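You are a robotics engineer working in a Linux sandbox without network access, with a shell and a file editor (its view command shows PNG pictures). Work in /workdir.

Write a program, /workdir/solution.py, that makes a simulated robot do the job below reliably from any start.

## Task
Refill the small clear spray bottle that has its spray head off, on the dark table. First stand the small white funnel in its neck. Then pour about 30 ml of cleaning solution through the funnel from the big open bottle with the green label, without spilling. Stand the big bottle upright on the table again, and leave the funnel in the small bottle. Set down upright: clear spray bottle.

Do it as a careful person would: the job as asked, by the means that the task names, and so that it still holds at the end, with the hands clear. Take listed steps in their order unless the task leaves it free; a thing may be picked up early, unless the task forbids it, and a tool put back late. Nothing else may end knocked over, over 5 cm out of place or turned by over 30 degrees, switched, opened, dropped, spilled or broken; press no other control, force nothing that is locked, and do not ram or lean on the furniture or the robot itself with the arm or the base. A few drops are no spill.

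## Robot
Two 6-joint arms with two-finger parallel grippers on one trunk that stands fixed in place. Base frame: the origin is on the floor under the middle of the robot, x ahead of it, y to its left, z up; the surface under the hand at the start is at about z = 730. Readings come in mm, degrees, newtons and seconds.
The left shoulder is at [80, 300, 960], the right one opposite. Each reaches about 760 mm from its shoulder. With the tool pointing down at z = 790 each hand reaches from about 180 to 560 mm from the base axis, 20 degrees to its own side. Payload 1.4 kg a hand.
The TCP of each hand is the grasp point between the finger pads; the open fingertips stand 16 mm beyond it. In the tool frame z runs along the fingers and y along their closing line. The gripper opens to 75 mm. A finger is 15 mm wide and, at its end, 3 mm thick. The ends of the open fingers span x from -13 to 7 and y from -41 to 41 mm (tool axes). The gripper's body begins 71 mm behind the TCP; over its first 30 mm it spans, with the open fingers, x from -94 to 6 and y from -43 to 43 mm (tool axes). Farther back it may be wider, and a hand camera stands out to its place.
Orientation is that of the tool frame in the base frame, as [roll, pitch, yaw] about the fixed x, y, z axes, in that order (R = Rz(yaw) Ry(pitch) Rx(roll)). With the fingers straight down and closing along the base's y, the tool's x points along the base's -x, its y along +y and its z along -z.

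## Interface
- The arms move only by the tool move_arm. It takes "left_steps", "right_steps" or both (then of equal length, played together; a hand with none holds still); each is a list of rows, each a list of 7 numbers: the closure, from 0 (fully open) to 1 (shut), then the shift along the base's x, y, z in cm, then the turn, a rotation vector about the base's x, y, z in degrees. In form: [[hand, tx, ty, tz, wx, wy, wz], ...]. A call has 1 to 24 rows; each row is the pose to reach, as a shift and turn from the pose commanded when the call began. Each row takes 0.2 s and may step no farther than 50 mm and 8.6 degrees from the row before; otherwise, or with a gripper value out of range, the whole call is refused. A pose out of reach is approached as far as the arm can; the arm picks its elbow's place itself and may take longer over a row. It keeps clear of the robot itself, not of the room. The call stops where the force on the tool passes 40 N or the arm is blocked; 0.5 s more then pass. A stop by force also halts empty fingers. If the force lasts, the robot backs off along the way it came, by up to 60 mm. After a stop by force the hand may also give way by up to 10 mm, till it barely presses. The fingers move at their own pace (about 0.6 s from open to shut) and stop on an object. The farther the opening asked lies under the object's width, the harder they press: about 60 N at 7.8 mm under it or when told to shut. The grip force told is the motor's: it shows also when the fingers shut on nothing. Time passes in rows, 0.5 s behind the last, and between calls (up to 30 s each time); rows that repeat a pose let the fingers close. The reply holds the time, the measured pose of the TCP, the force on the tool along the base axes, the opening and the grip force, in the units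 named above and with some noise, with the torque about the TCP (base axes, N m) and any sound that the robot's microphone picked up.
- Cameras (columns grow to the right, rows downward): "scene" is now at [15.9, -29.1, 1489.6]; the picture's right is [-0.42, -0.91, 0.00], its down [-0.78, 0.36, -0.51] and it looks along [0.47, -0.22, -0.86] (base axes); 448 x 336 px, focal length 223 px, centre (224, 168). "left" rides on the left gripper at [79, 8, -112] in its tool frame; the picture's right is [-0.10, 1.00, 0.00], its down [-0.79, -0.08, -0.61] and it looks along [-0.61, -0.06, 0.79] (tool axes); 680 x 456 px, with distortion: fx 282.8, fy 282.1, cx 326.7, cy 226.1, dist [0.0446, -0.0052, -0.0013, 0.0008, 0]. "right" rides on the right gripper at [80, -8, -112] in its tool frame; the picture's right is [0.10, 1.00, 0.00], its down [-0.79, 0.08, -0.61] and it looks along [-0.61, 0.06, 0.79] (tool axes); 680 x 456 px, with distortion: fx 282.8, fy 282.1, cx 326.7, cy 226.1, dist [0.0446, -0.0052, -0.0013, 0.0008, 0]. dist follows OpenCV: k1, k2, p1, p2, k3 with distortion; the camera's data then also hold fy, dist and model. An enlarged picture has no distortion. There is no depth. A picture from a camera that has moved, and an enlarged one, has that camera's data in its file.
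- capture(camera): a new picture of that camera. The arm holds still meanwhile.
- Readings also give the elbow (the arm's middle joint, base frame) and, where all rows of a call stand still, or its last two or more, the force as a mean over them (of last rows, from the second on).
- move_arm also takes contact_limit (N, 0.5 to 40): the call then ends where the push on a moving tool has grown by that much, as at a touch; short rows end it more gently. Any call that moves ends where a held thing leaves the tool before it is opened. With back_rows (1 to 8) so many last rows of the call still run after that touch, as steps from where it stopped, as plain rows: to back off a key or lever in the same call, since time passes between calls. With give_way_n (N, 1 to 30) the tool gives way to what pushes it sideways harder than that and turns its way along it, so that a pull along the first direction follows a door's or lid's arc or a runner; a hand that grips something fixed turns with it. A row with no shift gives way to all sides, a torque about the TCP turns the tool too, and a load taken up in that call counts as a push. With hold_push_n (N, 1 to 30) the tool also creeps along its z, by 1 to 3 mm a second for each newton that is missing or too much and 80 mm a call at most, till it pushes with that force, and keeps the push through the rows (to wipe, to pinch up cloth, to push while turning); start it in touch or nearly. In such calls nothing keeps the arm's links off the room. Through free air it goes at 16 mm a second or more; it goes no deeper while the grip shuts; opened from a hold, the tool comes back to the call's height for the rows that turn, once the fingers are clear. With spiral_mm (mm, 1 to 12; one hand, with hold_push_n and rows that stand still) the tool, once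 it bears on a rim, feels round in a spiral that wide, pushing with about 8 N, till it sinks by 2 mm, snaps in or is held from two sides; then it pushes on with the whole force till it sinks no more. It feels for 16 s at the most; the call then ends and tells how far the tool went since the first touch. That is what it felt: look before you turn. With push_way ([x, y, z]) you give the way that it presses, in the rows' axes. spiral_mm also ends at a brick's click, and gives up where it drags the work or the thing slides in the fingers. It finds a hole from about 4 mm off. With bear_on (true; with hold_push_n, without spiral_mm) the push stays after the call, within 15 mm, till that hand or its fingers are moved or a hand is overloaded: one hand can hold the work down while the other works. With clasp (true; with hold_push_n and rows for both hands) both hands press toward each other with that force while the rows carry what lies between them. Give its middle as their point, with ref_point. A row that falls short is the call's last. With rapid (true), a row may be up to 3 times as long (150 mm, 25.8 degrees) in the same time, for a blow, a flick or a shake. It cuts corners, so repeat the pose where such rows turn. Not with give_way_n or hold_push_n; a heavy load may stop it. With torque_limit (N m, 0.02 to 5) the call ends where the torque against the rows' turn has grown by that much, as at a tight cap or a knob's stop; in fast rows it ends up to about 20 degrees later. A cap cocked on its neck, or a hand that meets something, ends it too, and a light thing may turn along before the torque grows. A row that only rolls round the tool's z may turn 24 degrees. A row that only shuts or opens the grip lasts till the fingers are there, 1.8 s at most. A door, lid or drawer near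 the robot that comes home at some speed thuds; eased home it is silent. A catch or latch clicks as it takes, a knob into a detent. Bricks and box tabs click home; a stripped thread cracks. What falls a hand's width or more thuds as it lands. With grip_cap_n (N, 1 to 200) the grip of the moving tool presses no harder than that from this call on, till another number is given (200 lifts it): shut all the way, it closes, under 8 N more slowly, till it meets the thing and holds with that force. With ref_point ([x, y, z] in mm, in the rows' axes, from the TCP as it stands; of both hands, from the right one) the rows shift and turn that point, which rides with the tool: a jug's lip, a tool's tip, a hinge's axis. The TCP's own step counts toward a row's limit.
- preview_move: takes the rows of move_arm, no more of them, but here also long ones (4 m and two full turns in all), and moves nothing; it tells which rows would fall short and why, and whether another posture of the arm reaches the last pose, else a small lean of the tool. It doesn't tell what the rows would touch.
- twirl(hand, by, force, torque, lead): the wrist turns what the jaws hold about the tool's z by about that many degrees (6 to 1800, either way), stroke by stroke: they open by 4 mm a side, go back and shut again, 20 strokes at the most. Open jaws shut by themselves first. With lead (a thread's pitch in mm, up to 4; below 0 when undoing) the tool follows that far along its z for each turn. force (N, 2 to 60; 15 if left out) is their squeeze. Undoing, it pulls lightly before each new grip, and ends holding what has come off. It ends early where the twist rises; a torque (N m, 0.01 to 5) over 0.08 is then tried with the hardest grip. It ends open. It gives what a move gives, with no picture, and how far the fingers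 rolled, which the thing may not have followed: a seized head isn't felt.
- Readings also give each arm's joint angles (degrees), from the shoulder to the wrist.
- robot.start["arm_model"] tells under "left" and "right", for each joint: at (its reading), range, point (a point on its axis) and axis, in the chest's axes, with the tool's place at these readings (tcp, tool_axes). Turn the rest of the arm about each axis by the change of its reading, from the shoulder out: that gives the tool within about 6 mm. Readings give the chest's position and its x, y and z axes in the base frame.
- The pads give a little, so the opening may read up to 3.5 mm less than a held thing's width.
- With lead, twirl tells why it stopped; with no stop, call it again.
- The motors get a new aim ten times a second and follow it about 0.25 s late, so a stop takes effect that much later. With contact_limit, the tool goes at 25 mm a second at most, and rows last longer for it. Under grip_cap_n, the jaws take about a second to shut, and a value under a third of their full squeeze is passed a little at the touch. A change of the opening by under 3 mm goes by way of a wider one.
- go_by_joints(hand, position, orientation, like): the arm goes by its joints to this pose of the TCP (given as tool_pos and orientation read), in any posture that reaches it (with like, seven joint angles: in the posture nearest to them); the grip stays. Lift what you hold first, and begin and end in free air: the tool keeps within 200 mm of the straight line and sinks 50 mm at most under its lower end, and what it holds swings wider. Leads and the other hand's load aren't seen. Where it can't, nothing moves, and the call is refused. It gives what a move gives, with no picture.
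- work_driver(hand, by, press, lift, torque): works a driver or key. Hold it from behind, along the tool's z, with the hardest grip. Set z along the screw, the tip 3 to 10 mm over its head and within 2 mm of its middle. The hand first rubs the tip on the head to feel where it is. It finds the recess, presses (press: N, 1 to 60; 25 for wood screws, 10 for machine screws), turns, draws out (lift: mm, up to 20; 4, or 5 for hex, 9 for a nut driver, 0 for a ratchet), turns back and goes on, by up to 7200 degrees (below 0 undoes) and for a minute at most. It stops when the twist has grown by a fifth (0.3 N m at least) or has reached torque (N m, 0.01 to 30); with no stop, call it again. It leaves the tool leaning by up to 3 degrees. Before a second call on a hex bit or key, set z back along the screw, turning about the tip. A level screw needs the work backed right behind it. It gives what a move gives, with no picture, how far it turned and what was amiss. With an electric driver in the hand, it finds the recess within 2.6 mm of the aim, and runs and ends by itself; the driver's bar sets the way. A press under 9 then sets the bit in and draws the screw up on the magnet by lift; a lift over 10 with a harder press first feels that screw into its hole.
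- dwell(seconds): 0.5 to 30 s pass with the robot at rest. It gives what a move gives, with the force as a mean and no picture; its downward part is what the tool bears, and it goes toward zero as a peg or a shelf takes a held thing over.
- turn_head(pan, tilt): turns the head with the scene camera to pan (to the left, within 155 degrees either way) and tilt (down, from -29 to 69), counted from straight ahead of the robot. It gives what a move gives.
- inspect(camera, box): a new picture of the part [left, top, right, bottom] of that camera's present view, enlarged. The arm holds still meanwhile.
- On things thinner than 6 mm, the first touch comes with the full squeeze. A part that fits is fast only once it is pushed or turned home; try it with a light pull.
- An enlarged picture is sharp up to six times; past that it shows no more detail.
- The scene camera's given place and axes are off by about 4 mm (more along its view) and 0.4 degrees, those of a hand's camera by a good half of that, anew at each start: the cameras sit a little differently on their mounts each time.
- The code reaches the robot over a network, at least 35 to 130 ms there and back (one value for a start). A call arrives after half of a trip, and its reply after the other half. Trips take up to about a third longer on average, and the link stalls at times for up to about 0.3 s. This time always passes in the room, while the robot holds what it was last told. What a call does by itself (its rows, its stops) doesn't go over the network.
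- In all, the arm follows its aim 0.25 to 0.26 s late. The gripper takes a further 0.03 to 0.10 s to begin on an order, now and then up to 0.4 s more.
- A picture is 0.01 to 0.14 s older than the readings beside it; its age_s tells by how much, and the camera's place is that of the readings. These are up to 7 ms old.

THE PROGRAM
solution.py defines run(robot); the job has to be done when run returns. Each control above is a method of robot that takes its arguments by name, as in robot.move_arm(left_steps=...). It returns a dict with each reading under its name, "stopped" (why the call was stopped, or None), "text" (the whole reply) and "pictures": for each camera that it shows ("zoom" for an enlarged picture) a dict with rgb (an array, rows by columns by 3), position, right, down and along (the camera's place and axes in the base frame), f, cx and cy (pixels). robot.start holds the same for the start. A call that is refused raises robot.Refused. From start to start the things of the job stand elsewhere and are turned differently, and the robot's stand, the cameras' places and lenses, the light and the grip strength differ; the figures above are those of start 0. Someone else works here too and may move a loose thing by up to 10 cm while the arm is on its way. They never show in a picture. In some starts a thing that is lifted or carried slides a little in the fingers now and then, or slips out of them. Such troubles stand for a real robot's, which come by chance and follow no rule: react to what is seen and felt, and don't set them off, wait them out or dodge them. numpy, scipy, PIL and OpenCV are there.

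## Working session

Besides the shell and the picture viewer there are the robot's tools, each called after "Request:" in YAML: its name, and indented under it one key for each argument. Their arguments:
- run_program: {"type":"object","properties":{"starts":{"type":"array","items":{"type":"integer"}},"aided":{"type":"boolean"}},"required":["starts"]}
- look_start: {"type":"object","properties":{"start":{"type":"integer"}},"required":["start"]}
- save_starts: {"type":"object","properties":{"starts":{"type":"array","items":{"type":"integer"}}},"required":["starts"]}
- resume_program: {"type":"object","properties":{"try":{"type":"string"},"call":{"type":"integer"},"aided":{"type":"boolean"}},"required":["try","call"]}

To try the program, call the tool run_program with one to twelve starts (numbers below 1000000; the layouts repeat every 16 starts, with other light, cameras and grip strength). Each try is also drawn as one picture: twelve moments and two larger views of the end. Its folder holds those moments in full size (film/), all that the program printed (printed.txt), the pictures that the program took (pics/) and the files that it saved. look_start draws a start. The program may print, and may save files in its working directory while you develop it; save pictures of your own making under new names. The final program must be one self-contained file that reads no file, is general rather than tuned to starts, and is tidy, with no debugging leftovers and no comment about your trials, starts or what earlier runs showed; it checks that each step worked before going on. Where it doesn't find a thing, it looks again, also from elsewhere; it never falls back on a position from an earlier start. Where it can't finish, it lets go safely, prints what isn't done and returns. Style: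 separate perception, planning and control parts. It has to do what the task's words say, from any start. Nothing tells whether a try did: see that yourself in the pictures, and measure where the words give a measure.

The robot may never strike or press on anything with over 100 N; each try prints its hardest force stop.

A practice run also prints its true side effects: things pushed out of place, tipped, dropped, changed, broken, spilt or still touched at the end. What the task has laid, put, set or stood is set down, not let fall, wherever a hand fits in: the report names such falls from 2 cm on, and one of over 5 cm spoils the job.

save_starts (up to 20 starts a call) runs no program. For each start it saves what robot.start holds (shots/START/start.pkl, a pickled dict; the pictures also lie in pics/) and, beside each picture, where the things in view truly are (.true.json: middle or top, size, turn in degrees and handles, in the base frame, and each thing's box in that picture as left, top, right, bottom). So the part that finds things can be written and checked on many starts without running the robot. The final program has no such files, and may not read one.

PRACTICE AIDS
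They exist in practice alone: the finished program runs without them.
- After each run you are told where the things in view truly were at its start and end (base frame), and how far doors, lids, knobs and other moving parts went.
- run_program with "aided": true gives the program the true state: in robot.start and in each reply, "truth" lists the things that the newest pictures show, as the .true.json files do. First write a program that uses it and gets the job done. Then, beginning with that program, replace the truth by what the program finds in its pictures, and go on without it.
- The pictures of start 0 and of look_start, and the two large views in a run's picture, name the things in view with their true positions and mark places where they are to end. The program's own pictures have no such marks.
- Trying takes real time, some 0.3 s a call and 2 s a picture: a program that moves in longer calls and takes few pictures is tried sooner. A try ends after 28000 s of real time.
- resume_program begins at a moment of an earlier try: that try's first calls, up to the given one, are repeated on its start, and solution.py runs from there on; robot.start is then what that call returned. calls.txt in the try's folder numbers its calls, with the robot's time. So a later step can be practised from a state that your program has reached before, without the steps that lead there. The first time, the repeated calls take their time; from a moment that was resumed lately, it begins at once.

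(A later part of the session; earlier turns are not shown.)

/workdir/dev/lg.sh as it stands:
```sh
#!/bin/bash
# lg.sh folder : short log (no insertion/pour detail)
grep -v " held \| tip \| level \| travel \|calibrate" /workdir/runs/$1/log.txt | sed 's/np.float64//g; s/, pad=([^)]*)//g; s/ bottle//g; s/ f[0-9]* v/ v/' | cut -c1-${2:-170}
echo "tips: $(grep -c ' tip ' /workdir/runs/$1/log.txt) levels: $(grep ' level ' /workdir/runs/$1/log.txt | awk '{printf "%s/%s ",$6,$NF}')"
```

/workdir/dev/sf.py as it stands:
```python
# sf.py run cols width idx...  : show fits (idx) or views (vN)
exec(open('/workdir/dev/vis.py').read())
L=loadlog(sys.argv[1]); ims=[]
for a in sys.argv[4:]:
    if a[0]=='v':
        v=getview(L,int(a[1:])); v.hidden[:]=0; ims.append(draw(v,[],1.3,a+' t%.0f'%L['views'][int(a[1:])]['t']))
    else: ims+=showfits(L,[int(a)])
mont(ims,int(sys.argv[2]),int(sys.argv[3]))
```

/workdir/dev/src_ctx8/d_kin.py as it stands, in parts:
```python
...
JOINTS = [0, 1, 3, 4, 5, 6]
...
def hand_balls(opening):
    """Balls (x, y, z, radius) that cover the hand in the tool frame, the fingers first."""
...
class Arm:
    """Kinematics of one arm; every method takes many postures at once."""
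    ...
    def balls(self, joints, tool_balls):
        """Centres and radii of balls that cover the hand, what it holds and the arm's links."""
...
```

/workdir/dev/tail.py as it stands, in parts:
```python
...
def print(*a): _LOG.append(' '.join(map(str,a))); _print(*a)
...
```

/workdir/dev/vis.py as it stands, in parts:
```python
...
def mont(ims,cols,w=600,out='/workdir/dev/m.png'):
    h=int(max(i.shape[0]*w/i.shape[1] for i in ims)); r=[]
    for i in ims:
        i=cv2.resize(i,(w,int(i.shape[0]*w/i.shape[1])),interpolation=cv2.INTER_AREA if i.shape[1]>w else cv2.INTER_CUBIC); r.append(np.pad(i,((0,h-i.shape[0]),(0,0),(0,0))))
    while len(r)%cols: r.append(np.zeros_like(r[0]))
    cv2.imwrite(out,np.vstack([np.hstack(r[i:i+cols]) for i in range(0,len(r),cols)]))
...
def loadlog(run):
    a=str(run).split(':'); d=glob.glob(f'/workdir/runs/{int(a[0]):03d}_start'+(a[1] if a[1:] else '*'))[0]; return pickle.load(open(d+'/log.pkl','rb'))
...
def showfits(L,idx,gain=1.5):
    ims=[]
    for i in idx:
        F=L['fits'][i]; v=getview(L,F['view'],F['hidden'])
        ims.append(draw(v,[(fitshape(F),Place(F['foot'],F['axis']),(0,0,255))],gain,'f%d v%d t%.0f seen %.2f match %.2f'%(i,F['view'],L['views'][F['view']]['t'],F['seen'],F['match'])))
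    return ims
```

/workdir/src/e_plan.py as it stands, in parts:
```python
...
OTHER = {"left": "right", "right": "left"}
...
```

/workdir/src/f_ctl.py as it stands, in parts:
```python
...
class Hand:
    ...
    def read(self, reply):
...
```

Request:
run_program:
  starts: [81,85,94,95]
  aided: true

```text
start 81: the program ran to its end; ended at 547 s after 234 calls; force stops 0; side effects: none; picture: runs/034_start81/film.png
truly, at the start (base frame, mm): small white funnel middle [311.0, -199.0, 760.0], turned 94.0 degrees; white-topped spray bottle middle [403.0, -244.0, 777.0], turned -152.0 degrees; solution bottle middle [678.0, -285.0, 808.0], turned -49.0 degrees; dark table top [600.0, 192.0, 730.0], turned -180.0 degrees; pink spray button middle [497.0, -281.0, 837.0], slid to -0.0 (shut 0.0, open 5.0); pink spray head middle [497.0, -281.0, 805.0], turned -140.0 degrees; white spray button middle [385.0, -331.0, 741.0], slid to -0.0 (shut 0.0, open 5.0); white spray head middle [415.0, -320.0, 740.0], turned -71.0 degrees; purple spray button middle [554.0, -273.0, 837.0], slid to -0.0 (shut 0.0, open 5.0); pink-topped spray bottle middle [497.0, -281.0, 776.0], turned -140.0 degrees; dip tube of the white head middle [464.0, -306.0, 737.0], turned to 0.0 degrees (shut -32.0, open 32.0); purple spray head middle [554.0, -273.0, 805.0], turned -30.0 degrees; blue spray button middle [470.0, 550.0, 837.0], slid to -0.0 (shut 0.0, open 5.0); dip tube of the pink head middle [500.0, -279.0, 756.0], turned to -0.1 degrees (shut -32.0, open 32.0); blue spray head middle [470.0, 550.0, 805.0], turned 0.0 degrees; purple-topped spray bottle middle [554.0, -273.0, 776.0], turned -30.0 degrees
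truly, at the end (base frame, mm): small white funnel middle [194.0, -179.0, 746.0], turned 85.0 degrees; white-topped spray bottle middle [403.0, -244.0, 777.0], turned -152.0 degrees; solution bottle middle [678.0, -285.0, 808.0], turned -49.0 degrees; dark table top [600.0, 192.0, 730.0], turned -180.0 degrees; pink spray button middle [497.0, -281.0, 837.0], slid to -0.0 (shut 0.0, open 5.0); pink spray head middle [497.0, -281.0, 805.0], turned -140.0 degrees; white spray button middle [385.0, -331.0, 741.0], slid to -0.0 (shut 0.0, open 5.0); white spray head middle [415.0, -320.0, 740.0], turned -71.0 degrees; purple spray button middle [554.0, -273.0, 837.0], slid to -0.0 (shut 0.0, open 5.0); pink-topped spray bottle middle [497.0, -281.0, 776.0], turned -140.0 degrees; dip tube of the white head middle [464.0, -306.0, 737.0], turned to 0.0 degrees (shut -32.0, open 32.0); purple spray head middle [554.0, -273.0, 805.0], turned -30.0 degrees; blue spray button middle [470.0, 550.0, 837.0], slid to -0.0 (shut 0.0, open 5.0); dip tube of the pink head middle [500.0, -279.0, 756.0], turned to -0.1 degrees (shut -32.0, open 32.0); blue spray head middle [470.0, 550.0, 805.0], turned 0.0 degrees
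truly, parts that move: pink spray button slides from 0 (shut) to 5 (open) mm: -0 at the start, -0 to -0 on the way, -0 at the end; white spray button slides from 0 (shut) to 5 (open) mm: -0 at the start, -0 to -0 on the way, -0 at the end; purple spray button slides from 0 (shut) to 5 (open) mm: -0 at the start, -0 to -0 on the way, -0 at the end; dip tube of the white head turns from -32 (shut) to 32 (open) degrees: 0 at the start, 0 to 0 on the way, 0 at the end; blue spray button slides from 0 (shut) to 5 (open) mm: -0 at the start, -0 to -0 on the way, -0 at the end; dip tube of the pink head turns from -32 (shut) to 32 (open) degrees: -0.1 at the start, -0.1 to -0.1 on the way, -0.1 at the end; dip tube of the purple head turns from -32 (shut) to 32 (open) degrees: -0.1 at the start, -0.1 to -0.1 on the way, -0.1 at the end
Trouble: the funnel isn't where it was.
Trouble: the funnel or a bottle can't be seen.
Trouble: the funnel or a bottle can't be seen.
Trouble: the funnel or a bottle can't be seen.
Trouble: the funnel or a bottle can't be seen.
Not done: the funnel isn't seen in the spray bottle; only 0 ml have been poured.
real 1281 cpu 590

start 85: the program ran to its end; ended at 292 s after 233 calls; force stops 0; side effects: none; picture: runs/034_start85/film.png
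truly, at the start (base frame, mm): small white funnel middle [404.0, -175.0, 760.0], turned 34.0 degrees; white-topped spray bottle middle [468.0, -337.0, 777.0], turned -92.0 degrees; solution bottle middle [686.0, -351.0, 808.0], turned 37.0 degrees; dark table top [600.0, 192.0, 730.0], turned -180.0 degrees; pink spray button middle [452.0, -281.0, 837.0], slid to -0.0 (shut 0.0, open 5.0); pink spray head middle [452.0, -281.0, 805.0], turned -140.0 degrees; white spray button middle [319.0, -286.0, 740.0], slid to -0.0 (shut 0.0, open 5.0); white spray head middle [347.0, -272.0, 740.0], turned 116.0 degrees; purple spray button middle [509.0, -273.0, 837.0], slid to -0.0 (shut 0.0, open 5.0); pink-topped spray bottle middle [452.0, -281.0, 776.0], turned -140.0 degrees; purple spray head middle [509.0, -273.0, 805.0], turned -30.0 degrees; dip tube of the white head middle [393.0, -251.0, 736.0], turned to 0.1 degrees (shut -32.0, open 32.0); dip tube of the pink head middle [455.0, -279.0, 756.0], turned to -0.1 degrees (shut -32.0, open 32.0); blue spray button middle [470.0, 550.0, 837.0], slid to -0.0 (shut 0.0, open 5.0); blue spray head middle [470.0, 550.0, 805.0], turned 0.0 degrees; purple-topped spray bottle middle [509.0, -273.0, 776.0], turned -30.0 degrees
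truly, at the end (base frame, mm): small white funnel middle [468.0, -337.0, 828.0], turned -58.0 degrees; white-topped spray bottle middle [468.0, -337.0, 777.0], turned -92.0 degrees; solution bottle middle [688.0, -351.0, 808.0], turned 32.0 degrees; dark table top [600.0, 192.0, 730.0], turned -180.0 degrees; pink spray button middle [452.0, -281.0, 837.0], slid to -0.0 (shut 0.0, open 5.0); pink spray head middle [452.0, -281.0, 805.0], turned -140.0 degrees; white spray button middle [319.0, -286.0, 740.0], slid to -0.0 (shut 0.0, open 5.0); white spray head middle [347.0, -272.0, 740.0], turned 116.0 degrees; purple spray button middle [509.0, -273.0, 837.0], slid to -0.0 (shut 0.0, open 5.0); purple spray head middle [509.0, -273.0, 805.0], turned -30.0 degrees; dip tube of the white head middle [393.0, -251.0, 736.0], turned to 0.1 degrees (shut -32.0, open 32.0); pink-topped spray bottle middle [452.0, -281.0, 776.0], turned -140.0 degrees; dip tube of the pink head middle [455.0, -279.0, 756.0], turned to -0.1 degrees (shut -32.0, open 32.0); purple-topped spray bottle middle [509.0, -273.0, 776.0], turned -30.0 degrees; blue spray button middle [470.0, 550.0, 837.0], slid to -0.0 (shut 0.0, open 5.0); dip tube of the purple head middle [505.0, -274.0, 756.0], turned to -0.1 degrees (shut -32.0, open 32.0)
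truly, parts that move: pink spray button slides from 0 (shut) to 5 (open) mm: -0 at the start, -0 to -0 on the way, -0 at the end; white spray button slides from 0 (shut) to 5 (open) mm: -0 at the start, -0 to -0 on the way, -0 at the end; purple spray button slides from 0 (shut) to 5 (open) mm: -0 at the start, -0 to -0 on the way, -0 at the end; dip tube of the white head turns from -32 (shut) to 32 (open) degrees: 0.1 at the start, 0.1 to 0.1 on the way, 0.1 at the end; dip tube of the pink head turns from -32 (shut) to 32 (open) degrees: -0.1 at the start, -0.1 to -0.1 on the way, -0.1 at the end; blue spray button slides from 0 (shut) to 5 (open) mm: -0 at the start, -0 to -0 on the way, -0 at the end; dip tube of the purple head turns from -32 (shut) to 32 (open) degrees: -0.1 at the start, -0.1 to -0.1 on the way, -0.1 at the end; flip lid of the solution bottle turns from 0 (shut) to 150 (open) degrees: -0 at the start, -0 to -0 on the way, -0 at the end
Trouble: the funnel isn't where it was.
Done: the funnel stands in the spray bottle, which holds about 30 ml.
real 945 cpu 79

start 94: the program ran to its end; ended at 233 s after 195 calls; force stops 0; side effects: none; picture: runs/034_start94/film.png
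truly, at the start (base frame, mm): small white funnel middle [480.0, -115.0, 760.0], turned 177.0 degrees; white-topped spray bottle middle [515.0, -209.0, 777.0], turned -49.0 degrees; solution bottle middle [737.0, -209.0, 808.0], turned -90.0 degrees; dark table top [600.0, 242.0, 730.0], turned 180.0 degrees; white spray button middle [421.0, -333.0, 741.0], slid to -0.0 (shut 0.0, open 5.0); white spray head middle [453.0, -327.0, 740.0], turned 99.0 degrees; purple spray button middle [589.0, -309.0, 837.0], slid to -0.0 (shut 0.0, open 5.0); pink-topped spray bottle middle [534.0, -318.0, 776.0], turned -140.0 degrees; dip tube of the white head middle [502.0, -314.0, 738.0], turned to -0.0 degrees (shut -32.0, open 32.0); blue spray button middle [470.0, 600.0, 837.0], slid to -0.0 (shut 0.0, open 5.0); purple spray head middle [589.0, -309.0, 805.0], turned -30.0 degrees; dip tube of the pink head middle [537.0, -316.0, 756.0], turned to -0.0 degrees (shut -32.0, open 32.0); blue spray head middle [470.0, 600.0, 805.0], turned 0.0 degrees; purple-topped spray bottle middle [589.0, -309.0, 776.0], turned -30.0 degrees; blue-topped spray bottle middle [470.0, 600.0, 776.0], turned 0.0 degrees; dip tube of the purple head middle [585.0, -311.0, 756.0], turned to -0.1 degrees (shut -32.0, open 32.0)
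truly, at the end (base frame, mm): small white funnel middle [515.0, -209.0, 828.0], turned 177.0 degrees; white-topped spray bottle middle [515.0, -209.0, 777.0], turned -49.0 degrees; solution bottle middle [742.0, -212.0, 808.0], turned -93.0 degrees; dark table top [600.0, 242.0, 730.0], turned 180.0 degrees; pink spray button middle [534.0, -318.0, 837.0], slid to -0.0 (shut 0.0, open 5.0); white spray button middle [421.0, -333.0, 741.0], slid to -0.0 (shut 0.0, open 5.0); white spray head middle [453.0, -327.0, 740.0], turned 99.0 degrees; pink spray head middle [534.0, -318.0, 805.0], turned -140.0 degrees; purple spray button middle [589.0, -309.0, 837.0], slid to -0.0 (shut 0.0, open 5.0)
truly, parts that move: white spray button slides from 0 (shut) to 5 (open) mm: -0 at the start, -0 to -0 on the way, -0 at the end; purple spray button slides from 0 (shut) to 5 (open) mm: -0 at the start, -0 to -0 on the way, -0 at the end; dip tube of the white head turns from -32 (shut) to 32 (open) degrees: -0 at the start, -0 to -0 on the way, -0 at the end; blue spray button slides from 0 (shut) to 5 (open) mm: -0 at the start, -0 to -0 on the way, -0 at the end; dip tube of the pink head turns from -32 (shut) to 32 (open) degrees: -0 at the start, -0 to -0 on the way, -0 at the end; dip tube of the purple head turns from -32 (shut) to 32 (open) degrees: -0.1 at the start, -0.1 to -0.1 on the way, -0.1 at the end; pink spray button slides from 0 (shut) to 5 (open) mm: -0 at the start, -0 to -0 on the way, -0 at the end; flip lid of the solution bottle turns from 0 (shut) to 150 (open) degrees: -0 at the start, -0 to -0 on the way, -0 at the end
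Done: the funnel stands in the spray bottle, which holds about 30 ml.
real 760 cpu 92

start 95: the program ran to its end; ended at 354 s after 190 calls; force stops 0; side effects: none; picture: runs/034_start95/film.png
truly, at the start (base frame, mm): small white funnel middle [373.0, -209.0, 760.0], turned 146.0 degrees; white-topped spray bottle middle [409.0, -364.0, 777.0], turned 30.0 degrees; solution bottle middle [740.0, -258.0, 808.0], turned 37.0 degrees; dark table top [650.0, 192.0, 730.0], turned -180.0 degrees; dip tube of the white head middle [313.0, -395.0, 737.0], turned to 0.3 degrees (shut -32.0, open 32.0); white spray head middle [352.0, -362.0, 740.0], turned 132.0 degrees; white spray button middle [375.0, -341.0, 740.0], slid to -0.0 (shut 0.0, open 5.0); pink spray button middle [583.0, -333.0, 837.0], slid to -0.0 (shut 0.0, open 5.0); blue spray button middle [520.0, 550.0, 837.0], slid to -0.0 (shut 0.0, open 5.0); pink spray head middle [583.0, -333.0, 805.0], turned -140.0 degrees; blue spray head middle [520.0, 550.0, 805.0], turned 0.0 degrees; pink-topped spray bottle middle [583.0, -333.0, 776.0], turned -140.0 degrees; blue-topped spray bottle middle [520.0, 550.0, 776.0], turned 0.0 degrees; purple spray button middle [639.0, -324.0, 837.0], slid to -0.0 (shut 0.0, open 5.0); dip tube of the pink head middle [586.0, -331.0, 756.0], turned to -0.1 degrees (shut -32.0, open 32.0); purple spray head middle [639.0, -324.0, 805.0], turned -30.0 degrees
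truly, at the end (base frame, mm): small white funnel middle [409.0, -364.0, 828.0], turned 120.0 degrees; solution bottle middle [727.0, -263.0, 808.0], turned 46.0 degrees; dark table top [650.0, 192.0, 730.0], turned -180.0 degrees; purple spray button middle [639.0, -324.0, 837.0], slid to -0.0 (shut 0.0, open 5.0); purple spray head middle [639.0, -324.0, 805.0], turned -30.0 degrees; purple-topped spray bottle middle [639.0, -324.0, 776.0], turned -30.0 degrees; pink spray head middle [583.0, -333.0, 805.0], turned -140.0 degrees; dip tube of the purple head middle [635.0, -325.0, 756.0], turned to -0.1 degrees (shut -32.0, open 32.0); pink-topped spray bottle middle [583.0, -333.0, 776.0], turned -140.0 degrees; dip tube of the pink head middle [586.0, -331.0, 756.0], turned to -0.1 degrees (shut -32.0, open 32.0); flip lid of the solution bottle middle [800.0, -130.0, 750.0], turned to -0.0 degrees (shut 0.0, open 150.0); teal cap middle [800.0, -130.0, 740.0], turned -180.0 degrees; white spray head middle [352.0, -362.0, 740.0], turned 132.0 degrees
truly, parts that move: dip tube of the white head turns from -32 (shut) to 32 (open) degrees: 0.3 at the start, 0.3 to 0.3 on the way, 0.3 at the end; white spray button slides from 0 (shut) to 5 (open) mm: -0 at the start, -0 to -0 on the way, -0 at the end; pink spray button slides from 0 (shut) to 5 (open) mm: -0 at the start, -0 to -0 on the way, -0 at the end; blue spray button slides from 0 (shut) to 5 (open) mm: -0 at the start, -0 to -0 on the way, -0 at the end; purple spray button slides from 0 (shut) to 5 (open) mm: -0 at the start, -0 to -0 on the way, -0 at the end; dip tube of the pink head turns from -32 (shut) to 32 (open) degrees: -0.1 at the start, -0.1 to -0.1 on the way, -0.1 at the end; dip tube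 of the purple head turns from -32 (shut) to 32 (open) degrees: -0.1 at the start, -0.1 to -0.1 on the way, -0.1 at the end; flip lid of the solution bottle turns from 0 (shut) to 150 (open) degrees: -0 at the start, -0 to -0 on the way, -0 at the end
 where it was.
Trouble: the spray bottle with the funnel isn't where it was.
   [180 move_arm] None ['right hand out of reach, approached as far as the arm can: row 3 (row 3: the arm would meet the other arm; short by 8.0 mm and 1.0 degrees)']
Trouble: the right arm was held up: out of reach.
   [181 move_arm] None ['left hand out of reach, approached as far as the arm can: row 1 (row 1: the arm would meet the other arm; short by 17.0 mm and 0.0 degrees)']
Trouble: the left arm was held up: out of reach.
   [182 move_arm] None ['left hand out of reach, approached as far as the arm can: row 1 (row 1: the arm would meet the other arm; short by 6.0 mm and 0.0 degrees)']
Trouble: the left arm was held up: out of reach.
   [183 move_arm] None ['left hand out of reach, approached as far as the arm can: row 1 (row 1: the arm would meet the other arm; short by 5.0 mm and 0.0 degrees)']
Trouble: the left arm was held up: out of reach.
   [184 move_arm] None ['left hand out of reach, approached as far as the arm can: row 1 (row 1: the arm would meet the other arm; short by 6.0 mm and 0.0 degrees)']
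Trouble: the left arm was held up: out of reach.
   [185 move_arm] None ['left hand out of reach, approached as far as the arm can: row 1 (row 1: the arm would meet the other arm; short by 5.0 mm and 0.0 degrees)']
Trouble: the left arm was held up: out of reach.
   [186 move_arm] None ['left hand out of reach, approached as far as the arm can: row 1 (row 1: the arm would meet the other arm; short by 6.0 mm and 0.0 degrees)']
Trouble: the left arm was held up: out of reach.
   [187 move_arm] None ['left hand out of reach, approached as far as the arm can: row 1 (row 1: the arm would meet the other arm; short by 5.0 mm and 0.0 degrees)']
Trouble: the left arm was held up: out of reach.
   [188 move_arm] None ['left hand out of reach, approached as far as the arm can: row 1 (row 1: the arm would meet the other arm; short by 6.0 mm and 0.0 degrees)']
Trouble: the left arm was held up: out of reach.
   [189 move_arm] None ['left hand out of reach, approached as far as the arm can: row 1 (row 1: the arm would meet the other arm; short by 6.0 mm and 0.0 degrees)']
Trouble: the left arm was held up: out of reach.
   [190 move_arm] None ['left hand out of reach, approached as far as the arm can: row 1 (row 1: the arm would meet the other arm; short by 6.0 mm and 0.0 degrees)']
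Trouble: the left arm was held up: out of reach.
Not done: only 0 ml have been poured.
real 722 cpu 190
```

```bash
cd /workdir; dev/lg.sh 034_start95 | cut -c1-200 | head -44; dev/lg.sh 034_start85 | head -5;  for r in runs/034_*; do grep ' level ' $r/log.txt | awk '{printf "%s:%s/%s ",$1,$6,$NF}'; echo; done; cat dev/tr.py; python3 dev/tr.py 34:81 14 24;  python3 dev/sf.py 34:81 3 520 v4 v5 v6 v8
```

```text
  6.1 #13 v2 survey [('solution', [746.0, -255.0]), ('spray', [413.0, -359.0]), ('capped', [642.0, -320.0]), ('capped', [586.0, -329.0]), ('funnel', [378.0, -206.0])]
  6.1 #13 v2 plan ['right', '27 Grip(yaw=(15), pitch=70, height=57.0)', '28 -15']
 42.5 #17 v4 sight right funnel [ 378.3 -195.3  735.9] [-1.2 -2.8] s1.00 m0.98 F[373, -209, 760] t0
 44.8 #19 v5 sight right funnel [ 376.5 -197.6  735.3] [-1.1 -2.9] s1.00 m0.97 F[373, -209, 760] t0
 46.5 #21 v6 sight right funnel [ 375.8 -199.8  735. ] [-1.1 -2.8] s1.00 m0.94 F[373, -209, 760] t0
 48.1 #23 v7 sight right funnel [ 375.3 -201.   734.8] [-1.  -2.8] s1.00 m0.91 F[373, -209, 760] t0
 92.3 #71 v24 survey [('solution', [746.0, -255.0]), ('capped', [586.0, -329.0]), ('capped', [642.0, -320.0]), ('spray with the funnel', [414.0, -360.0])]
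 92.3 #71 v24 plan ['right', '21 Grip(yaw=(0), pitch=25, height=100)', '26 Pour(yaw=(-105), skew=-15)', '23 (array([311.7,  21.2, 913.6]),)']
118.9 #74 v26 sight left spray with the funnel [ 413.3 -399.4  785.2] [-4.4  4.3] s1.00 m0.90 (rigid 0.90 cone 0.60 body 0.58) S[409, -364, 777] t0
124.5 #76 v27 sight right solution [ 747.2 -253.2  745. ] [-2.7 -2.9] s1.00 m0.76 B[740, -258, 808] t0
128.3 #78 v28 sight right solution [ 742.3 -250.6  745.2] [-0.6 -4. ] s0.45 m0.82 B[740, -258, 808] t0
130.2 #80 v29 sight right solution [ 740.7 -253.3  744.5] [-0.3 -3.5] s0.62 m0.73 B[740, -258, 808] t0
132.1 #82 v30 sight right solution [ 740.1 -254.7  744. ] [-0.9 -3.4] s0.68 m0.69 B[740, -258, 808] t0
133.8 #84 v31 sight right solution [ 744.8 -255.   743. ] [-3.6 -4.1] s0.60 m0.58 B[740, -258, 808] t0
135.3 #86 v32 sight right solution [ 744.5 -255.   744.6] [-3.1 -4.1] s0.63 m0.62 B[740, -258, 808] t0
136.7 #88 v33 sight right solution [ 745.1 -254.7  745.6] [-3.  -4.3] s0.62 m0.57 B[740, -258, 808] t0
142.3 #92 v34    go err [ -2.1  -0.3 -17. ] [-0.3  0.8 -0.1]
The solution has slipped out of the fingers.
157.6 #107 v36 survey [('solution', [733.0, -261.0]), ('capped', [587.0, -329.0]), ('capped', [642.0, -320.0]), ('spray with the funnel', [414.0, -360.0])]
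157.6 #107 v36 plan ['right', '20 Grip(yaw=(-30), pitch=25, height=78)', '26 Pour(yaw=(-105), skew=-15)', '20 (array([151.7, -97.8, 967.2]),)']
185.6 #111 v38 sight left spray with the funnel [ 404.  -412.1  783.8] [-2.   6.7] s1.00 m0.87 (rigid 0.87 cone 0.67 body 0.60) S[409, -364, 777] t0
   [112 move_arm] None ['right hand out of reach, approached as far as the arm can: row 14 (row 14: the arm would meet the other arm; short by 21.0 mm and 2.0 degrees)']
201.5 #126 v40 survey [('solution', [732.0, -261.0]), ('capped', [587.0, -329.0]), ('capped', [642.0, -320.0]), ('spray with the funnel', [414.0, -360.0])]
201.5 #126 v40 plan ['right', '20 Grip(yaw=(-30), pitch=25, height=78)', '26 Pour(yaw=(-105), skew=-15)', '19 (array([287.4, 112. , 947.9]),)']
Trouble: the spray with the funnel isn't where it was.
234.2 #141 v44 survey [('solution', [733.0, -261.0]), ('capped', [586.0, -329.0]), ('capped', [642.0, -320.0]), ('spray with the funnel', [414.0, -360.0]), ('capped', [78
234.2 #141 v44 plan ['right', '20 Grip(yaw=(-30), pitch=25, height=78)', '26 Pour(yaw=(-105), skew=-15)', '18 (array([  89.3,  -35.4, 1014.1]),)']
Trouble: the spray with the funnel isn't where it was.
269.5 #156 v48 survey [('solution', [733.0, -261.0]), ('capped', [586.0, -329.0]), ('capped', [642.0, -320.0]), ('spray with the funnel', [414.0, -360.0])]
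269.5 #156 v48 plan ['right', '20 Grip(yaw=(-30), pitch=25, height=78)', '26 Pour(yaw=(-105), skew=-15)', '18 (array([ 184.3,   37.6, 1014.1]),)']
Trouble: the spray with the funnel isn't where it was.
303.2 #171 v52 survey [('solution', [733.0, -261.0]), ('capped', [586.0, -329.0]), ('capped', [642.0, -320.0]), ('spray with the funnel', [414.0, -360.0]), ('capped', [78
303.2 #171 v52 plan ['right', '20 Grip(yaw=(-30), pitch=25, height=78)', '26 Pour(yaw=(-105), skew=-15)', '15 (array([254.1, -83.3, 886.3]),)']
334.2 #175 v54 sight left spray with the funnel [ 406.6 -404.7  776.7] [-1.2  1.7] s1.00 m0.68 (rigid 0.68 cone 0.56 body 0.68) S[409, -364, 777] t0
340.6 #177 v55 sight right solution [ 734.3 -254.4  737.3] [-3.5 -3.2] s1.00 m0.70 B[727, -263, 808] t0
344.5 #179 v56 sight right solution [ 737.5 -259.4  740.5] [-5.4 -1.7] s0.61 m0.68 B[727, -263, 808] t0
   [180 move_arm] None ['right hand out of reach, approached as far as the arm can: row 3 (row 3: the arm would meet the other arm; short by 8.0 mm and 1.0 degrees)']
   [181 move_arm] None ['left hand out of reach, approached as far as the arm can: row 1 (row 1: the arm would meet the other arm; short by 17.0 mm and 0.0 degrees)']
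   [182 move_arm] None ['left hand out of reach, approached as far as the arm can: row 1 (row 1: the arm would meet the other arm; short by 6.0 mm and 0.0 degrees)']
   [183 move_arm] None ['left hand out of reach, approached as far as the arm can: row 1 (row 1: the arm would meet the other arm; short by 5.0 mm and 0.0 degrees)']
   [184 move_arm] None ['left hand out of reach, approached as far as the arm can: row 1 (row 1: the arm would meet the other arm; short by 6.0 mm and 0.0 degrees)']
   [185 move_arm] None ['left hand out of reach, approached as far as the arm can: row 1 (row 1: the arm would meet the other arm; short by 5.0 mm and 0.0 degrees)']
   [186 move_arm] None ['left hand out of reach, approached as far as the arm can: row 1 (row 1: the arm would meet the other arm; short by 6.0 mm and 0.0 degrees)']
   [187 move_arm] None ['left hand out of reach, approached as far as the arm can: row 1 (row 1: the arm would meet the other arm; short by 5.0 mm and 0.0 degrees)']
  6.5 #10 v2 survey [('capped', [513.0, -272.0]), ('capped', [456.0, -280.0]), ('spray', [471.0, -336.0]), ('solution', [692.0, -351.0]), ('funnel', [408.0, -174.0])]
  6.5 #10 v2 plan ['right', '25 Grip(yaw=(15), pitch=80, height=57.0)', '22 -105']
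 27.2 #14 v4 sight right funnel [ 408.9 -171.4  728.6] [-5.3 -2.3] s1.00 m0.78 F[404, -175, 760] t0
 29.6 #16 v5 sight right funnel [ 408.  -172.5  729.2] [-4.7 -2.7] s1.00 m0.64 F[404, -175, 760] t0
 31.4 #18 v6 sight right funnel [ 409.2 -173.3  728.3] [-5.5 -2.3] s1.00 m0.63 F[404, -175, 760] t0

180.0:0.0/t69 181.7:0.0/t70 183.4:0.0/t71 184.8:0.0/t72 186.5:0.0/t73 188.2:0.0/t74 195.0:0.0/t68 202.8:0.0/t64 210.6:0.0/t61 213.2:0.0/t66 214.8:0.0/t66 216.6:0.0/t68 218.0:0.0/t68 219.6:0.0/t69 221.3:0.0/t70 223.0:0.0/t71 224.6:0.0/t73 226.1:0.0/t73 227.8:0.0/t74 229.5:0.0/t75 231.2:0.0/t76 232.9:0.0/t77 234.6:0.0/t78 236.3:0.0/t79 238.0:7.75/t80 239.5:11.25/t81 241.0:17.25/t82 242.5:23.75/t82 244.0:31.75/t83 249.5:33.25/t74 
163.8:0.0/t70 165.4:0.0/t71 166.9:0.0/t72 168.3:0.0/t73 169.9:0.0/t74 171.3:0.0/t75 172.9:0.0/t76 174.4:0.0/t77 175.8:0.0/t78 177.2:0.0/t79 178.7:2.75/t80 180.2:9.0/t81 181.5:12.5/t82 182.8:19.0/t82 184.1:22.75/t82 185.3:29.0/t83 190.5:32.5/t75 

# tr.py run:start call0 call1 : truth of F,S,B over calls
exec(open('/workdir/dev/vis.py').read())
L=loadlog(sys.argv[1]); N={'small white funnel':'F','white-topped spray bottle':'S','solution bottle':'B'}
for i,(n,k,r) in enumerate(L['calls']):
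    if int(sys.argv[2])<=i<=int(sys.argv[3]) and n=='inspect':
        print(i+1,k['camera'],' '.join('%s%s t%d'%(N[t['name']],[int(x) for x in t['centre']],t['tilt']) for t in r.get('truth',[]) if t['name'] in N))
15 right F[311, -199, 760] t0 S[403, -244, 777] t0 B[678, -285, 808] t0
17 right F[311, -199, 760] t0 S[403, -244, 777] t0 B[678, -285, 808] t0
19 right F[194, -179, 746] t69 S[403, -244, 777] t0 B[678, -285, 808] t0
20 right F[194, -179, 746] t69 S[403, -244, 777] t0 B[678, -285, 808] t0
24 scene F[194, -179, 746] t69 S[403, -244, 777] t0 B[678, -285, 808] t0
25 scene F[194, -179, 746] t69 S[403, -244, 777] t0 B[678, -285, 808] t0
```

View /workdir/dev/m.png

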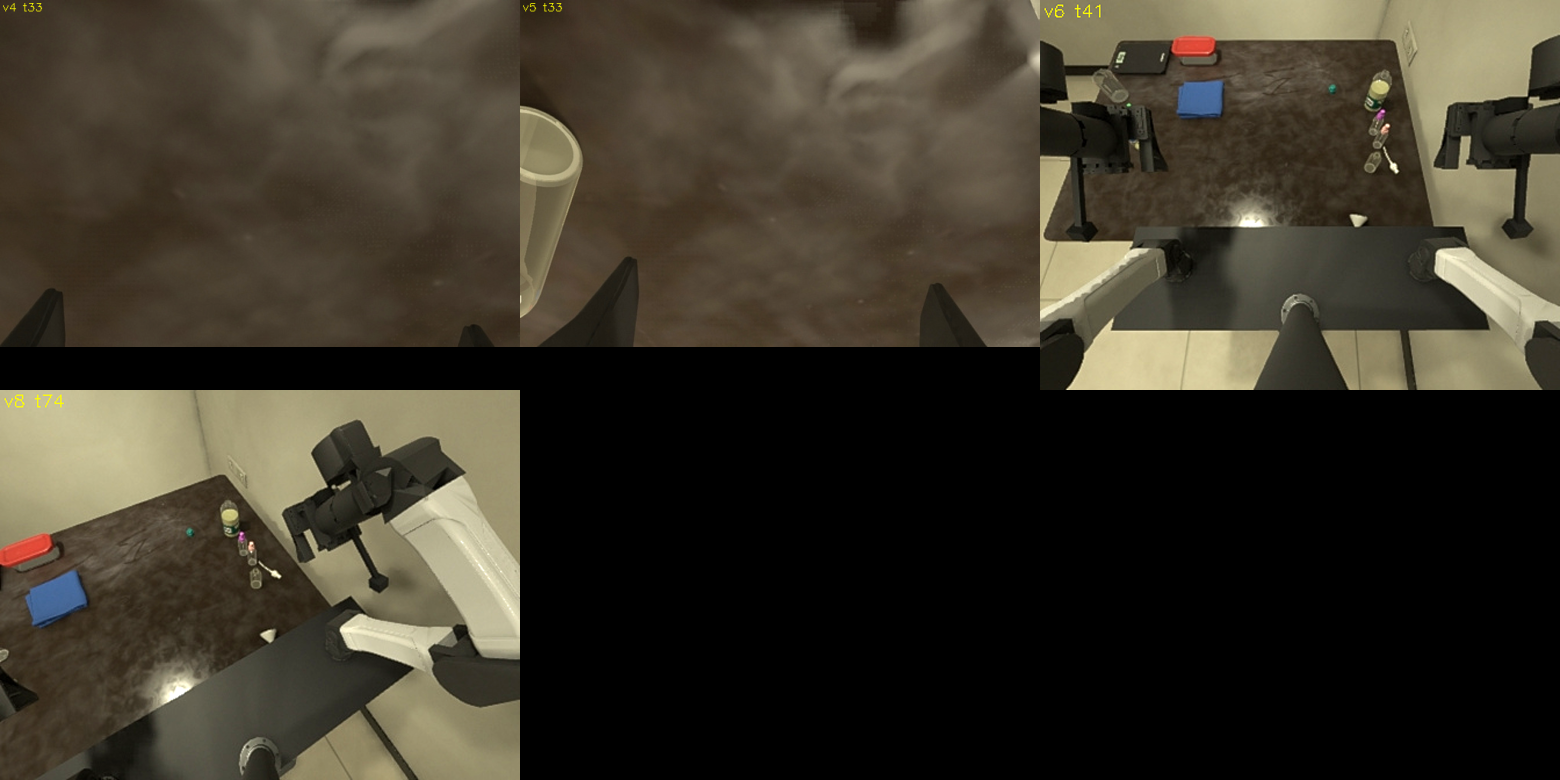

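```bash
cd /workdir; grep -n -A8 "136.7 #88" runs/034_start95/log.txt | cut -c1-200; python3 - <<'E'
exec(open('/workdir/dev/vis.py').read())
L=loadlog('34:95')
for i in range(87,97):
    n,k,r=L['calls'][i]; B=[t for t in r.get('truth',[]) if t['name']=='solution bottle']
    print(i+1,n,r['t'],r['right_tool_pos'],r['right_opening'],r['right_grip_force'],r['right_wrist_force'],r['stopped'],[l for l in r['text'].split('\n') if 'ound' in l or 'hear' in l],B and (B[0]['centre'],B[0]['tilt']))
E
grep " held " runs/034_start85/log.txt | tail -34 | head -22 | cut -c1-200
```

```text
52:136.7 #88 f181 v33 sight right solution bottle [ 745.1 -254.7  745.6] [-3.  -4.3] s0.62 m0.57 B[740, -258, 808] t0
53-140.3 #91 f183 v34 held [18.2 -0.3  9.1] [-51.9  -0.4 -24.2] s0.47 m0.66 open 62.8 47.0 | at [ 740.7 -260.8  822.7] t5.6 B[740, -258, 808] t0
54-142.3 #92 f183 v34    go err [ -2.1  -0.3 -17. ] [-0.3  0.8 -0.1]
55-   [93 move_arm] stopped in row 7 (right hand): the held thing left the tool; the commanded pose is now the measured one ['stopped in row 7 (right hand): the held thing left the tool; the commanded
56-Trouble: the right arm was held up: stopped in row 7 (right hand): the held thing left the tool; the commanded pose is now the measured one.
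57-The solution bottle has slipped out of the fingers.
58-151.3 #95 f183 v34 travel right [ 222.4 -295.9 1093.5] lag [-0.8 -1.  -0.2  0.1 -0.7 -0.7]
59-156.5 #96 f183 v34 travel left [ 227.4  295.2 1098.5] lag [ 0.2  0.1 -1.8  0.2  0.5  0.8]
60-157.6 #107 f213 v36 survey [('solution bottle', [733.0, -261.0]), ('capped bottle', [587.0, -329.0]), ('capped bottle', [642.0, -320.0]), ('spray bottle with the funnel', [414.0, -360.0])]
180.0 #113 f219 v44 held [-4.9  0.5  0.8] [-52.7   0.8 -22.5] s0.42 m0.82 open 62.2 46.2 | at [ 395.8 -295.9  886.1] t71.5 B[394, -296, 884] t69
181.7 #116 f221 v46 held [-4.9  0.5  0.7] [-52.7   0.8 -22.5] s0.42 m0.84 open 62.2 46.5 | at [ 394.2 -295.3  884.3] t72.9 B[392, -295, 883] t70
183.4 #119 f223 v48 held [-4.9  0.5  0.7] [-52.7   0.8 -22.5] s0.41 m0.81 open 62.2 46.3 | at [ 394.4 -294.6  882.3] t74.0 B[393, -295, 881] t71
184.8 #122 f225 v50 held [-4.8  0.5  0.9] [-52.6   0.7 -22.8] s0.41 m0.78 open 62.2 46.8 | at [ 394.5 -295.4  883.9] t74.4 B[393, -296, 883] t72
186.5 #125 f227 v52 held [-4.9  0.5  0.5] [-52.6   0.8 -22.8] s0.40 m0.76 open 62.2 45.7 | at [ 395.8 -295.8  883.6] t75.4 B[394, -296, 882] t73
188.2 #128 f229 v54 held [-4.8  0.6  0.5] [-52.5   0.8 -22.9] s0.40 m0.75 open 62.2 46.9 | at [ 395.9 -295.1  885. ] t76.4 B[395, -295, 883] t74
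189.8 #131 f231 v56 held [-4.3  0.  -1.3] [-51.7   0.2 -24.8] s0.36 m0.85 open 62.2 45.8 | at [ 394.6 -295.8  884.7] t76.0 B[394, -295, 882] t75
195.0 #135 f233 v58 held [-4.5 -0.1 -1.5] [-51.7   0.1 -24.6] s0.36 m0.88 open 61.8 45.3 | at [ 396.1 -294.3  886.2] t68.6 B[395, -294, 883] t68
197.6 #137 f235 v59 held [-4.  -0.2 -1. ] [-47.9   0.  -31.4] s0.44 m0.91 open 61.7 41.9 | at [ 395.1 -294.3  885. ] t67.2 B[395, -293, 882] t66
202.8 #141 f237 v61 held [-3.9 -0.4 -1.2] [-47.6  -0.2 -31.8] s0.44 m0.91 open 61.7 41.3 | at [ 394.9 -294.9  891.1] t64.6 B[394, -295, 888] t64
205.5 #143 f239 v62 held [-2.9 -0.5 -1.5] [-46.3  -0.8 -33.7] s0.43 m0.82 open 61.7 41.4 | at [ 394.  -294.4  886.5] t68.2 B[395, -294, 883] t69
210.6 #147 f241 v64 held [-3.6 -0.5 -1.3] [-47.2  -0.1 -32.4] s0.44 m0.85 open 61.7 41.0 | at [ 394.8 -294.5  894.5] t61.5 B[395, -295, 891] t61
213.2 #149 f243 v65 held [-3.7  0.1 -1. ] [-47.4   0.4 -32.1] s0.44 m0.85 open 61.7 41.2 | at [ 394.8 -294.3  888.1] t66.1 B[394, -294, 885] t66
214.8 #152 f245 v67 held [-3.5 -0.1 -1.7] [-47.1   0.2 -32.6] s0.44 m0.88 open 61.7 40.9 | at [ 394.3 -294.5  887. ] t66.6 B[394, -293, 884] t66
216.6 #155 f247 v69 held [-3.2 -0.2 -2. ] [-46.7  -0.  -33.2] s0.43 m0.88 open 61.7 41.3 | at [ 393.6 -294.8  887.7] t67.3 B[394, -293, 884] t68
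218.0 #158 f249 v71 held [-2.9 -0.4 -1.4] [-46.4  -0.7 -33.7] s0.43 m0.81 open 61.7 41.1 | at [ 394.6 -293.6  887.8] t67.9 B[395, -293, 885] t68
219.6 #161 f251 v73 held [-2.9 -0.4 -1.5] [-46.3  -0.8 -33.7] s0.43 m0.81 open 61.7 40.7 | at [ 394.7 -294.6  886.8] t68.8 B[395, -293, 883] t69
221.3 #164 f253 v75 held [-3.  -0.4 -1.6] [-46.5  -0.6 -33.4] s0.42 m0.80 open 61.7 41.3 | at [ 394.1 -295.9  886.3] t69.8 B[395, -294, 883] t70
223.0 #167 f255 v77 held [-3.  -0.4 -2. ] [-46.5  -0.5 -33.4] s0.42 m0.85 open 61.7 40.9 | at [ 393.7 -295.7  884.9] t71.0 B[394, -294, 881] t71
224.6 #170 f257 v79 held [-3.2 -0.3 -1.5] [-47.   -0.3 -32.7] s0.42 m0.86 open 61.7 40.6 | at [ 394.3 -294.5  884.8] t73.2 B[394, -294, 881] t73
226.1 #173 f259 v81 held [-3.3 -0.2 -1.6] [-47.1  -0.2 -32.6] s0.42 m0.89 open 61.7 40.8 | at [ 394.5 -295.8  883.7] t73.8 B[394, -294, 880] t73
227.8 #176 f261 v83 held [-3.3 -0.2 -1.6] [-47.1  -0.2 -32.6] s0.42 m0.91 open 61.7 40.8 | at [ 395.3 -295.   884.2] t74.8 B[395, -294, 880] t74Traceback (most recent call last):
  File "<stdin>", line 5, in <module>
KeyError: 't'
```

```bash
cd /workdir; python3 - <<'E'
exec(open('/workdir/dev/vis.py').read())
L=loadlog('34:95')
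for i in range(87,96):
    n,k,r=L['calls'][i]; B=[t for t in r.get('truth',[]) if t['name']=='solution bottle']
    if 't' in r: print(i+1,n,r['t'],r['right_tool_pos'],r['right_orientation'],r['right_opening'],r['right_grip_force'],r['right_wrist_force'],r['text'].split('\n')[0][:60],[l for l in r['text'].split('\n') if 'ound' in l or 'hear' in l])
ims=showfits(L,[172,176,180,182]); L=loadlog('34:85'); ims+=showfits(L,[228,230,234,238,240])
mont(ims,3,600)
E
```

```text
89 move_arm 138.5 [738.8, -262.3, 843.1] [168.9, 67.7, 169.7] 68.8 0.0 [-3.1, 0.7, -0.6] t: 138.5 []
90 move_arm 140.3 [739.0, -262.1, 843.2] [168.8, 67.8, 169.6] 62.8 47.0 [-2.5, 0.1, 0.3] t: 140.3 []
92 move_arm 142.3 [736.6, -262.4, 850.4] [169.6, 66.9, 170.4] 62.8 46.6 [-0.5, 0.4, -6.2] t: 142.3 []
93 move_arm 144.8 [734.6, -262.1, 952.1] [163.7, 72.6, 164.9] 49.9 0.0 [-0.4, 0.6, 0.6] t: 144.8 []
94 move_arm 146.0 [734.6, -262.3, 952.2] [163.7, 72.6, 164.9] 75.0 0.1 [-1.4, 0.7, -0.3] t: 146.0 []
95 move_arm 151.3 [222.4, -295.9, 1093.5] [179.7, 31.1, 180.0] 75.0 0.0 [0.2, 0.5, -0.6] t: 151.3 []
96 move_arm 156.5 [222.4, -295.8, 1093.7] [179.7, 31.1, 180.0] 75.0 0.1 [0.6, -0.4, -1.1] t: 156.5 []
```

View /workdir/dev/m.png

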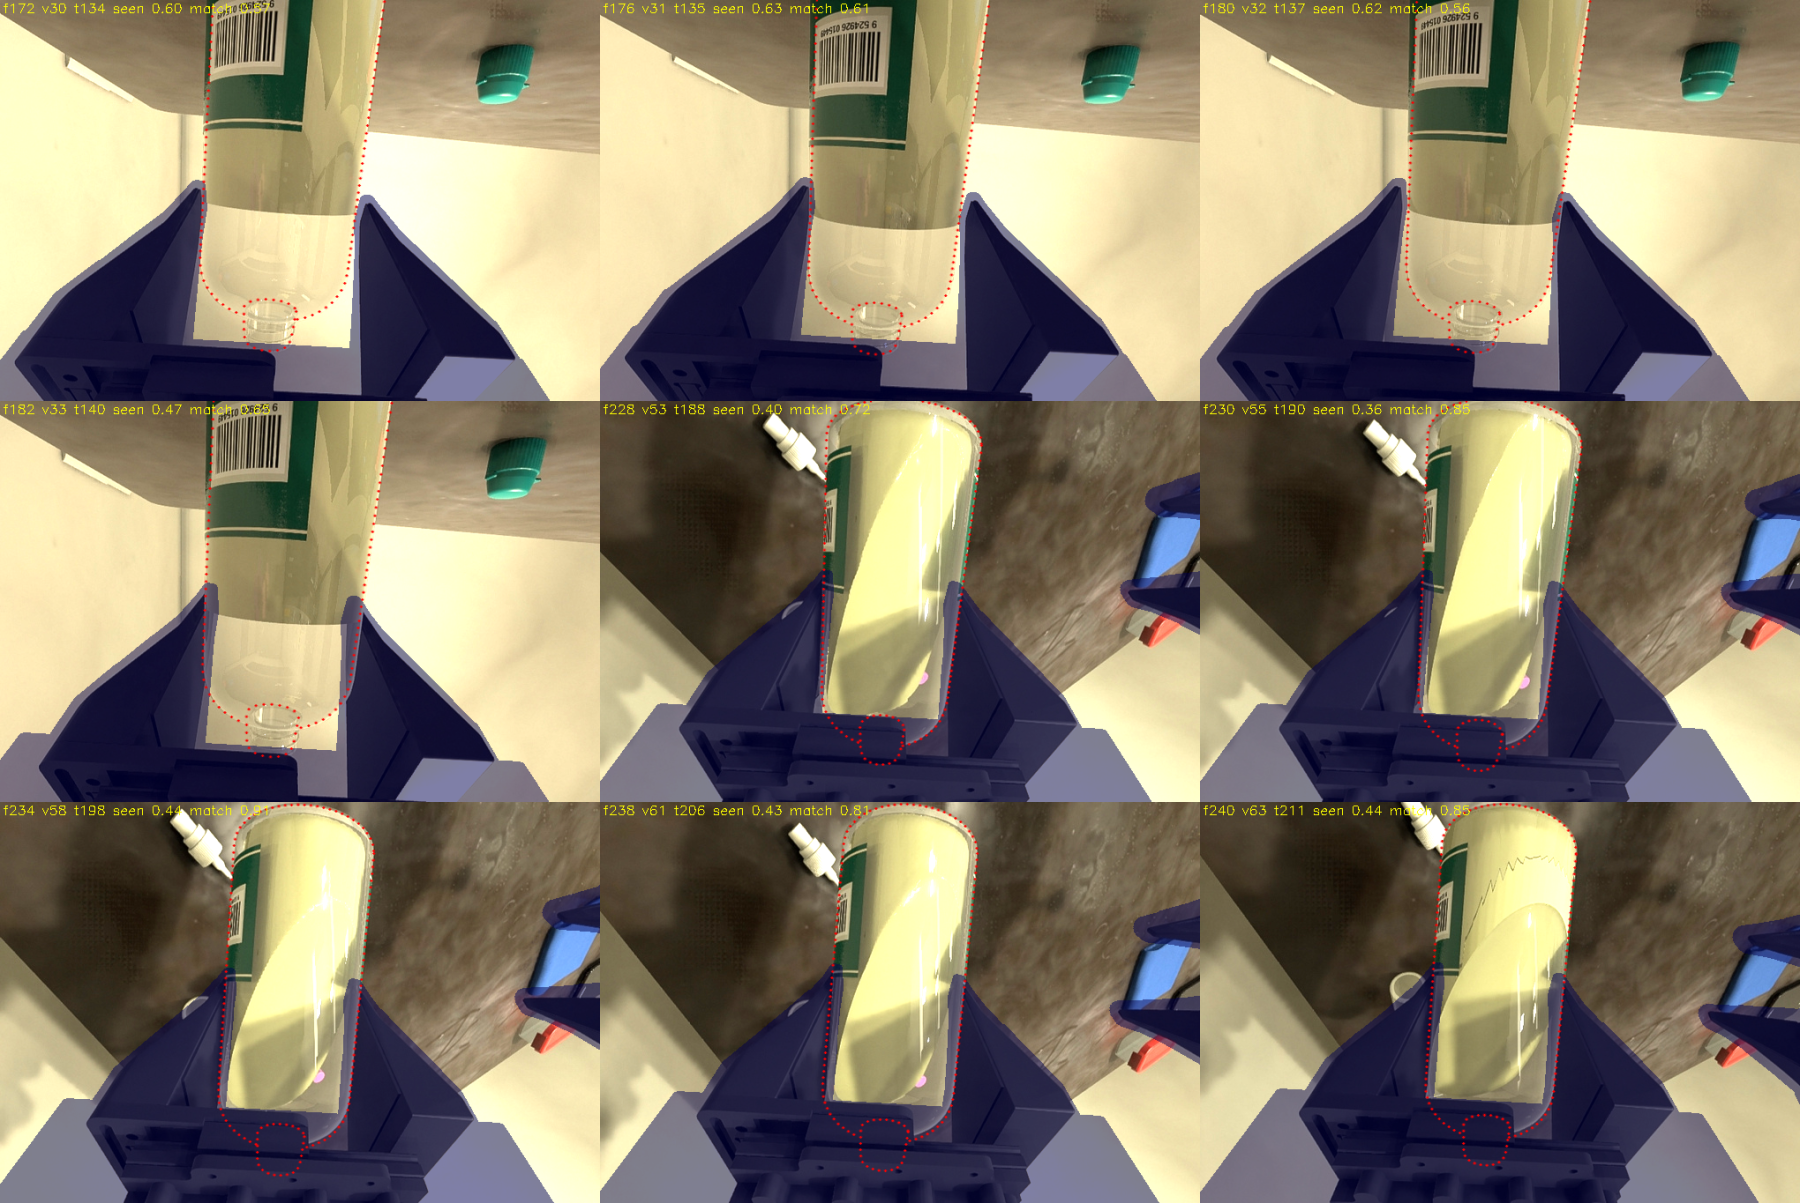

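```bash
cd /workdir; cat > dev/t34.py <<'E'
exec(open('/workdir/dev/vis.py').read())
import re
def gaps(L,r):
    arms={s:Arm(L['start'],s) for s in OTHER}; B={}
    for s in arms:
        q=np.array(r[s+'_joint angles'])[JOINTS]; c,rad=arms[s].balls(q,hand_balls(r[s+'_opening'])); B[s]=(c[0],rad)
    d=np.linalg.norm(B['left'][0][:,None]-B['right'][0][None],axis=-1)-B['left'][1][:,None]-B['right'][1][None]
    i,j=np.unravel_index(d.argmin(),d.shape); n=len(B['left'][1])
    return d.min(),i-n,j-len(B['right'][1]),B['left'][0][i],B['right'][0][j]
for run in sys.argv[1:]:
    L=loadlog(run); best=(999,)
    for i,(n,k,r) in enumerate(L['calls']):
        if n=='move_arm':
            g=gaps(L,r)
            if 'meet' in r['text']: print('  MEET',i+1,g,len(k.get('left_steps',k.get('right_steps'))))
            elif g[0]<best[0]: best=(g[0],i+1)+g[1:3]
    print(run,best)
E
python3 dev/t34.py 34:95 33:80 33:84 33:87 33:90 33:94 33:95 34:85 28:66 28:67 28:75 28:76 2>&1 | cut -c1-200 | awk 'NR<=4 || !/MEET/'
```

```text
  MEET 112 (np.float64(12.436079776805173), np.int64(-10), np.int64(-3), array([ 203.81, -190.8 , 1136.55]), array([ 165.94, -273.8 , 1151.43])) 22
  MEET 180 (np.float64(-12.334832772912307), np.int64(-10), np.int64(-5), array([ 305.53, -186.25, 1054.73]), array([ 324.07, -231.74, 1101.27])) 5
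  MEET 181 (np.float64(-12.334832772912307), np.int64(-10), np.int64(-5), array([ 305.53, -186.25, 1054.73]), array([ 324.07, -231.74, 1101.27])) 9
  MEET 182 (np.float64(-12.334832772912307), np.int64(-10), np.int64(-5), array([ 305.53, -186.25, 1054.73]), array([ 324.07, -231.74, 1101.27])) 9
34:95 (np.float64(-4.227762836322), 178, np.int64(-10), np.int64(-5))
33:80 (np.float64(44.766914125267874), 95, np.int64(-30), np.int64(-41))
33:84 (np.float64(74.86040478934994), 93, np.int64(-41), np.int64(-16))
33:87 (np.float64(60.63406008594714), 142, np.int64(-41), np.int64(-16))
33:90 (np.float64(69.10398911360957), 149, np.int64(-49), np.int64(-16))
33:94 (np.float64(116.37355323034694), 100, np.int64(-74), np.int64(-72))
33:95 (np.float64(94.77581956192174), 173, np.int64(-40), np.int64(-16))
34:85 (np.float64(34.925275500032), 83, np.int64(-70), np.int64(-16))
28:66 (np.float64(82.5644853561197), 201, np.int64(-40), np.int64(-42))
28:67 (np.float64(38.75519342623743), 159, np.int64(-71), np.int64(-49))
28:75 (np.float64(58.64582051627714), 120, np.int64(-41), np.int64(-16))
28:76 (np.float64(108.33224773976886), 155, np.int64(-16), np.int64(-40))
```

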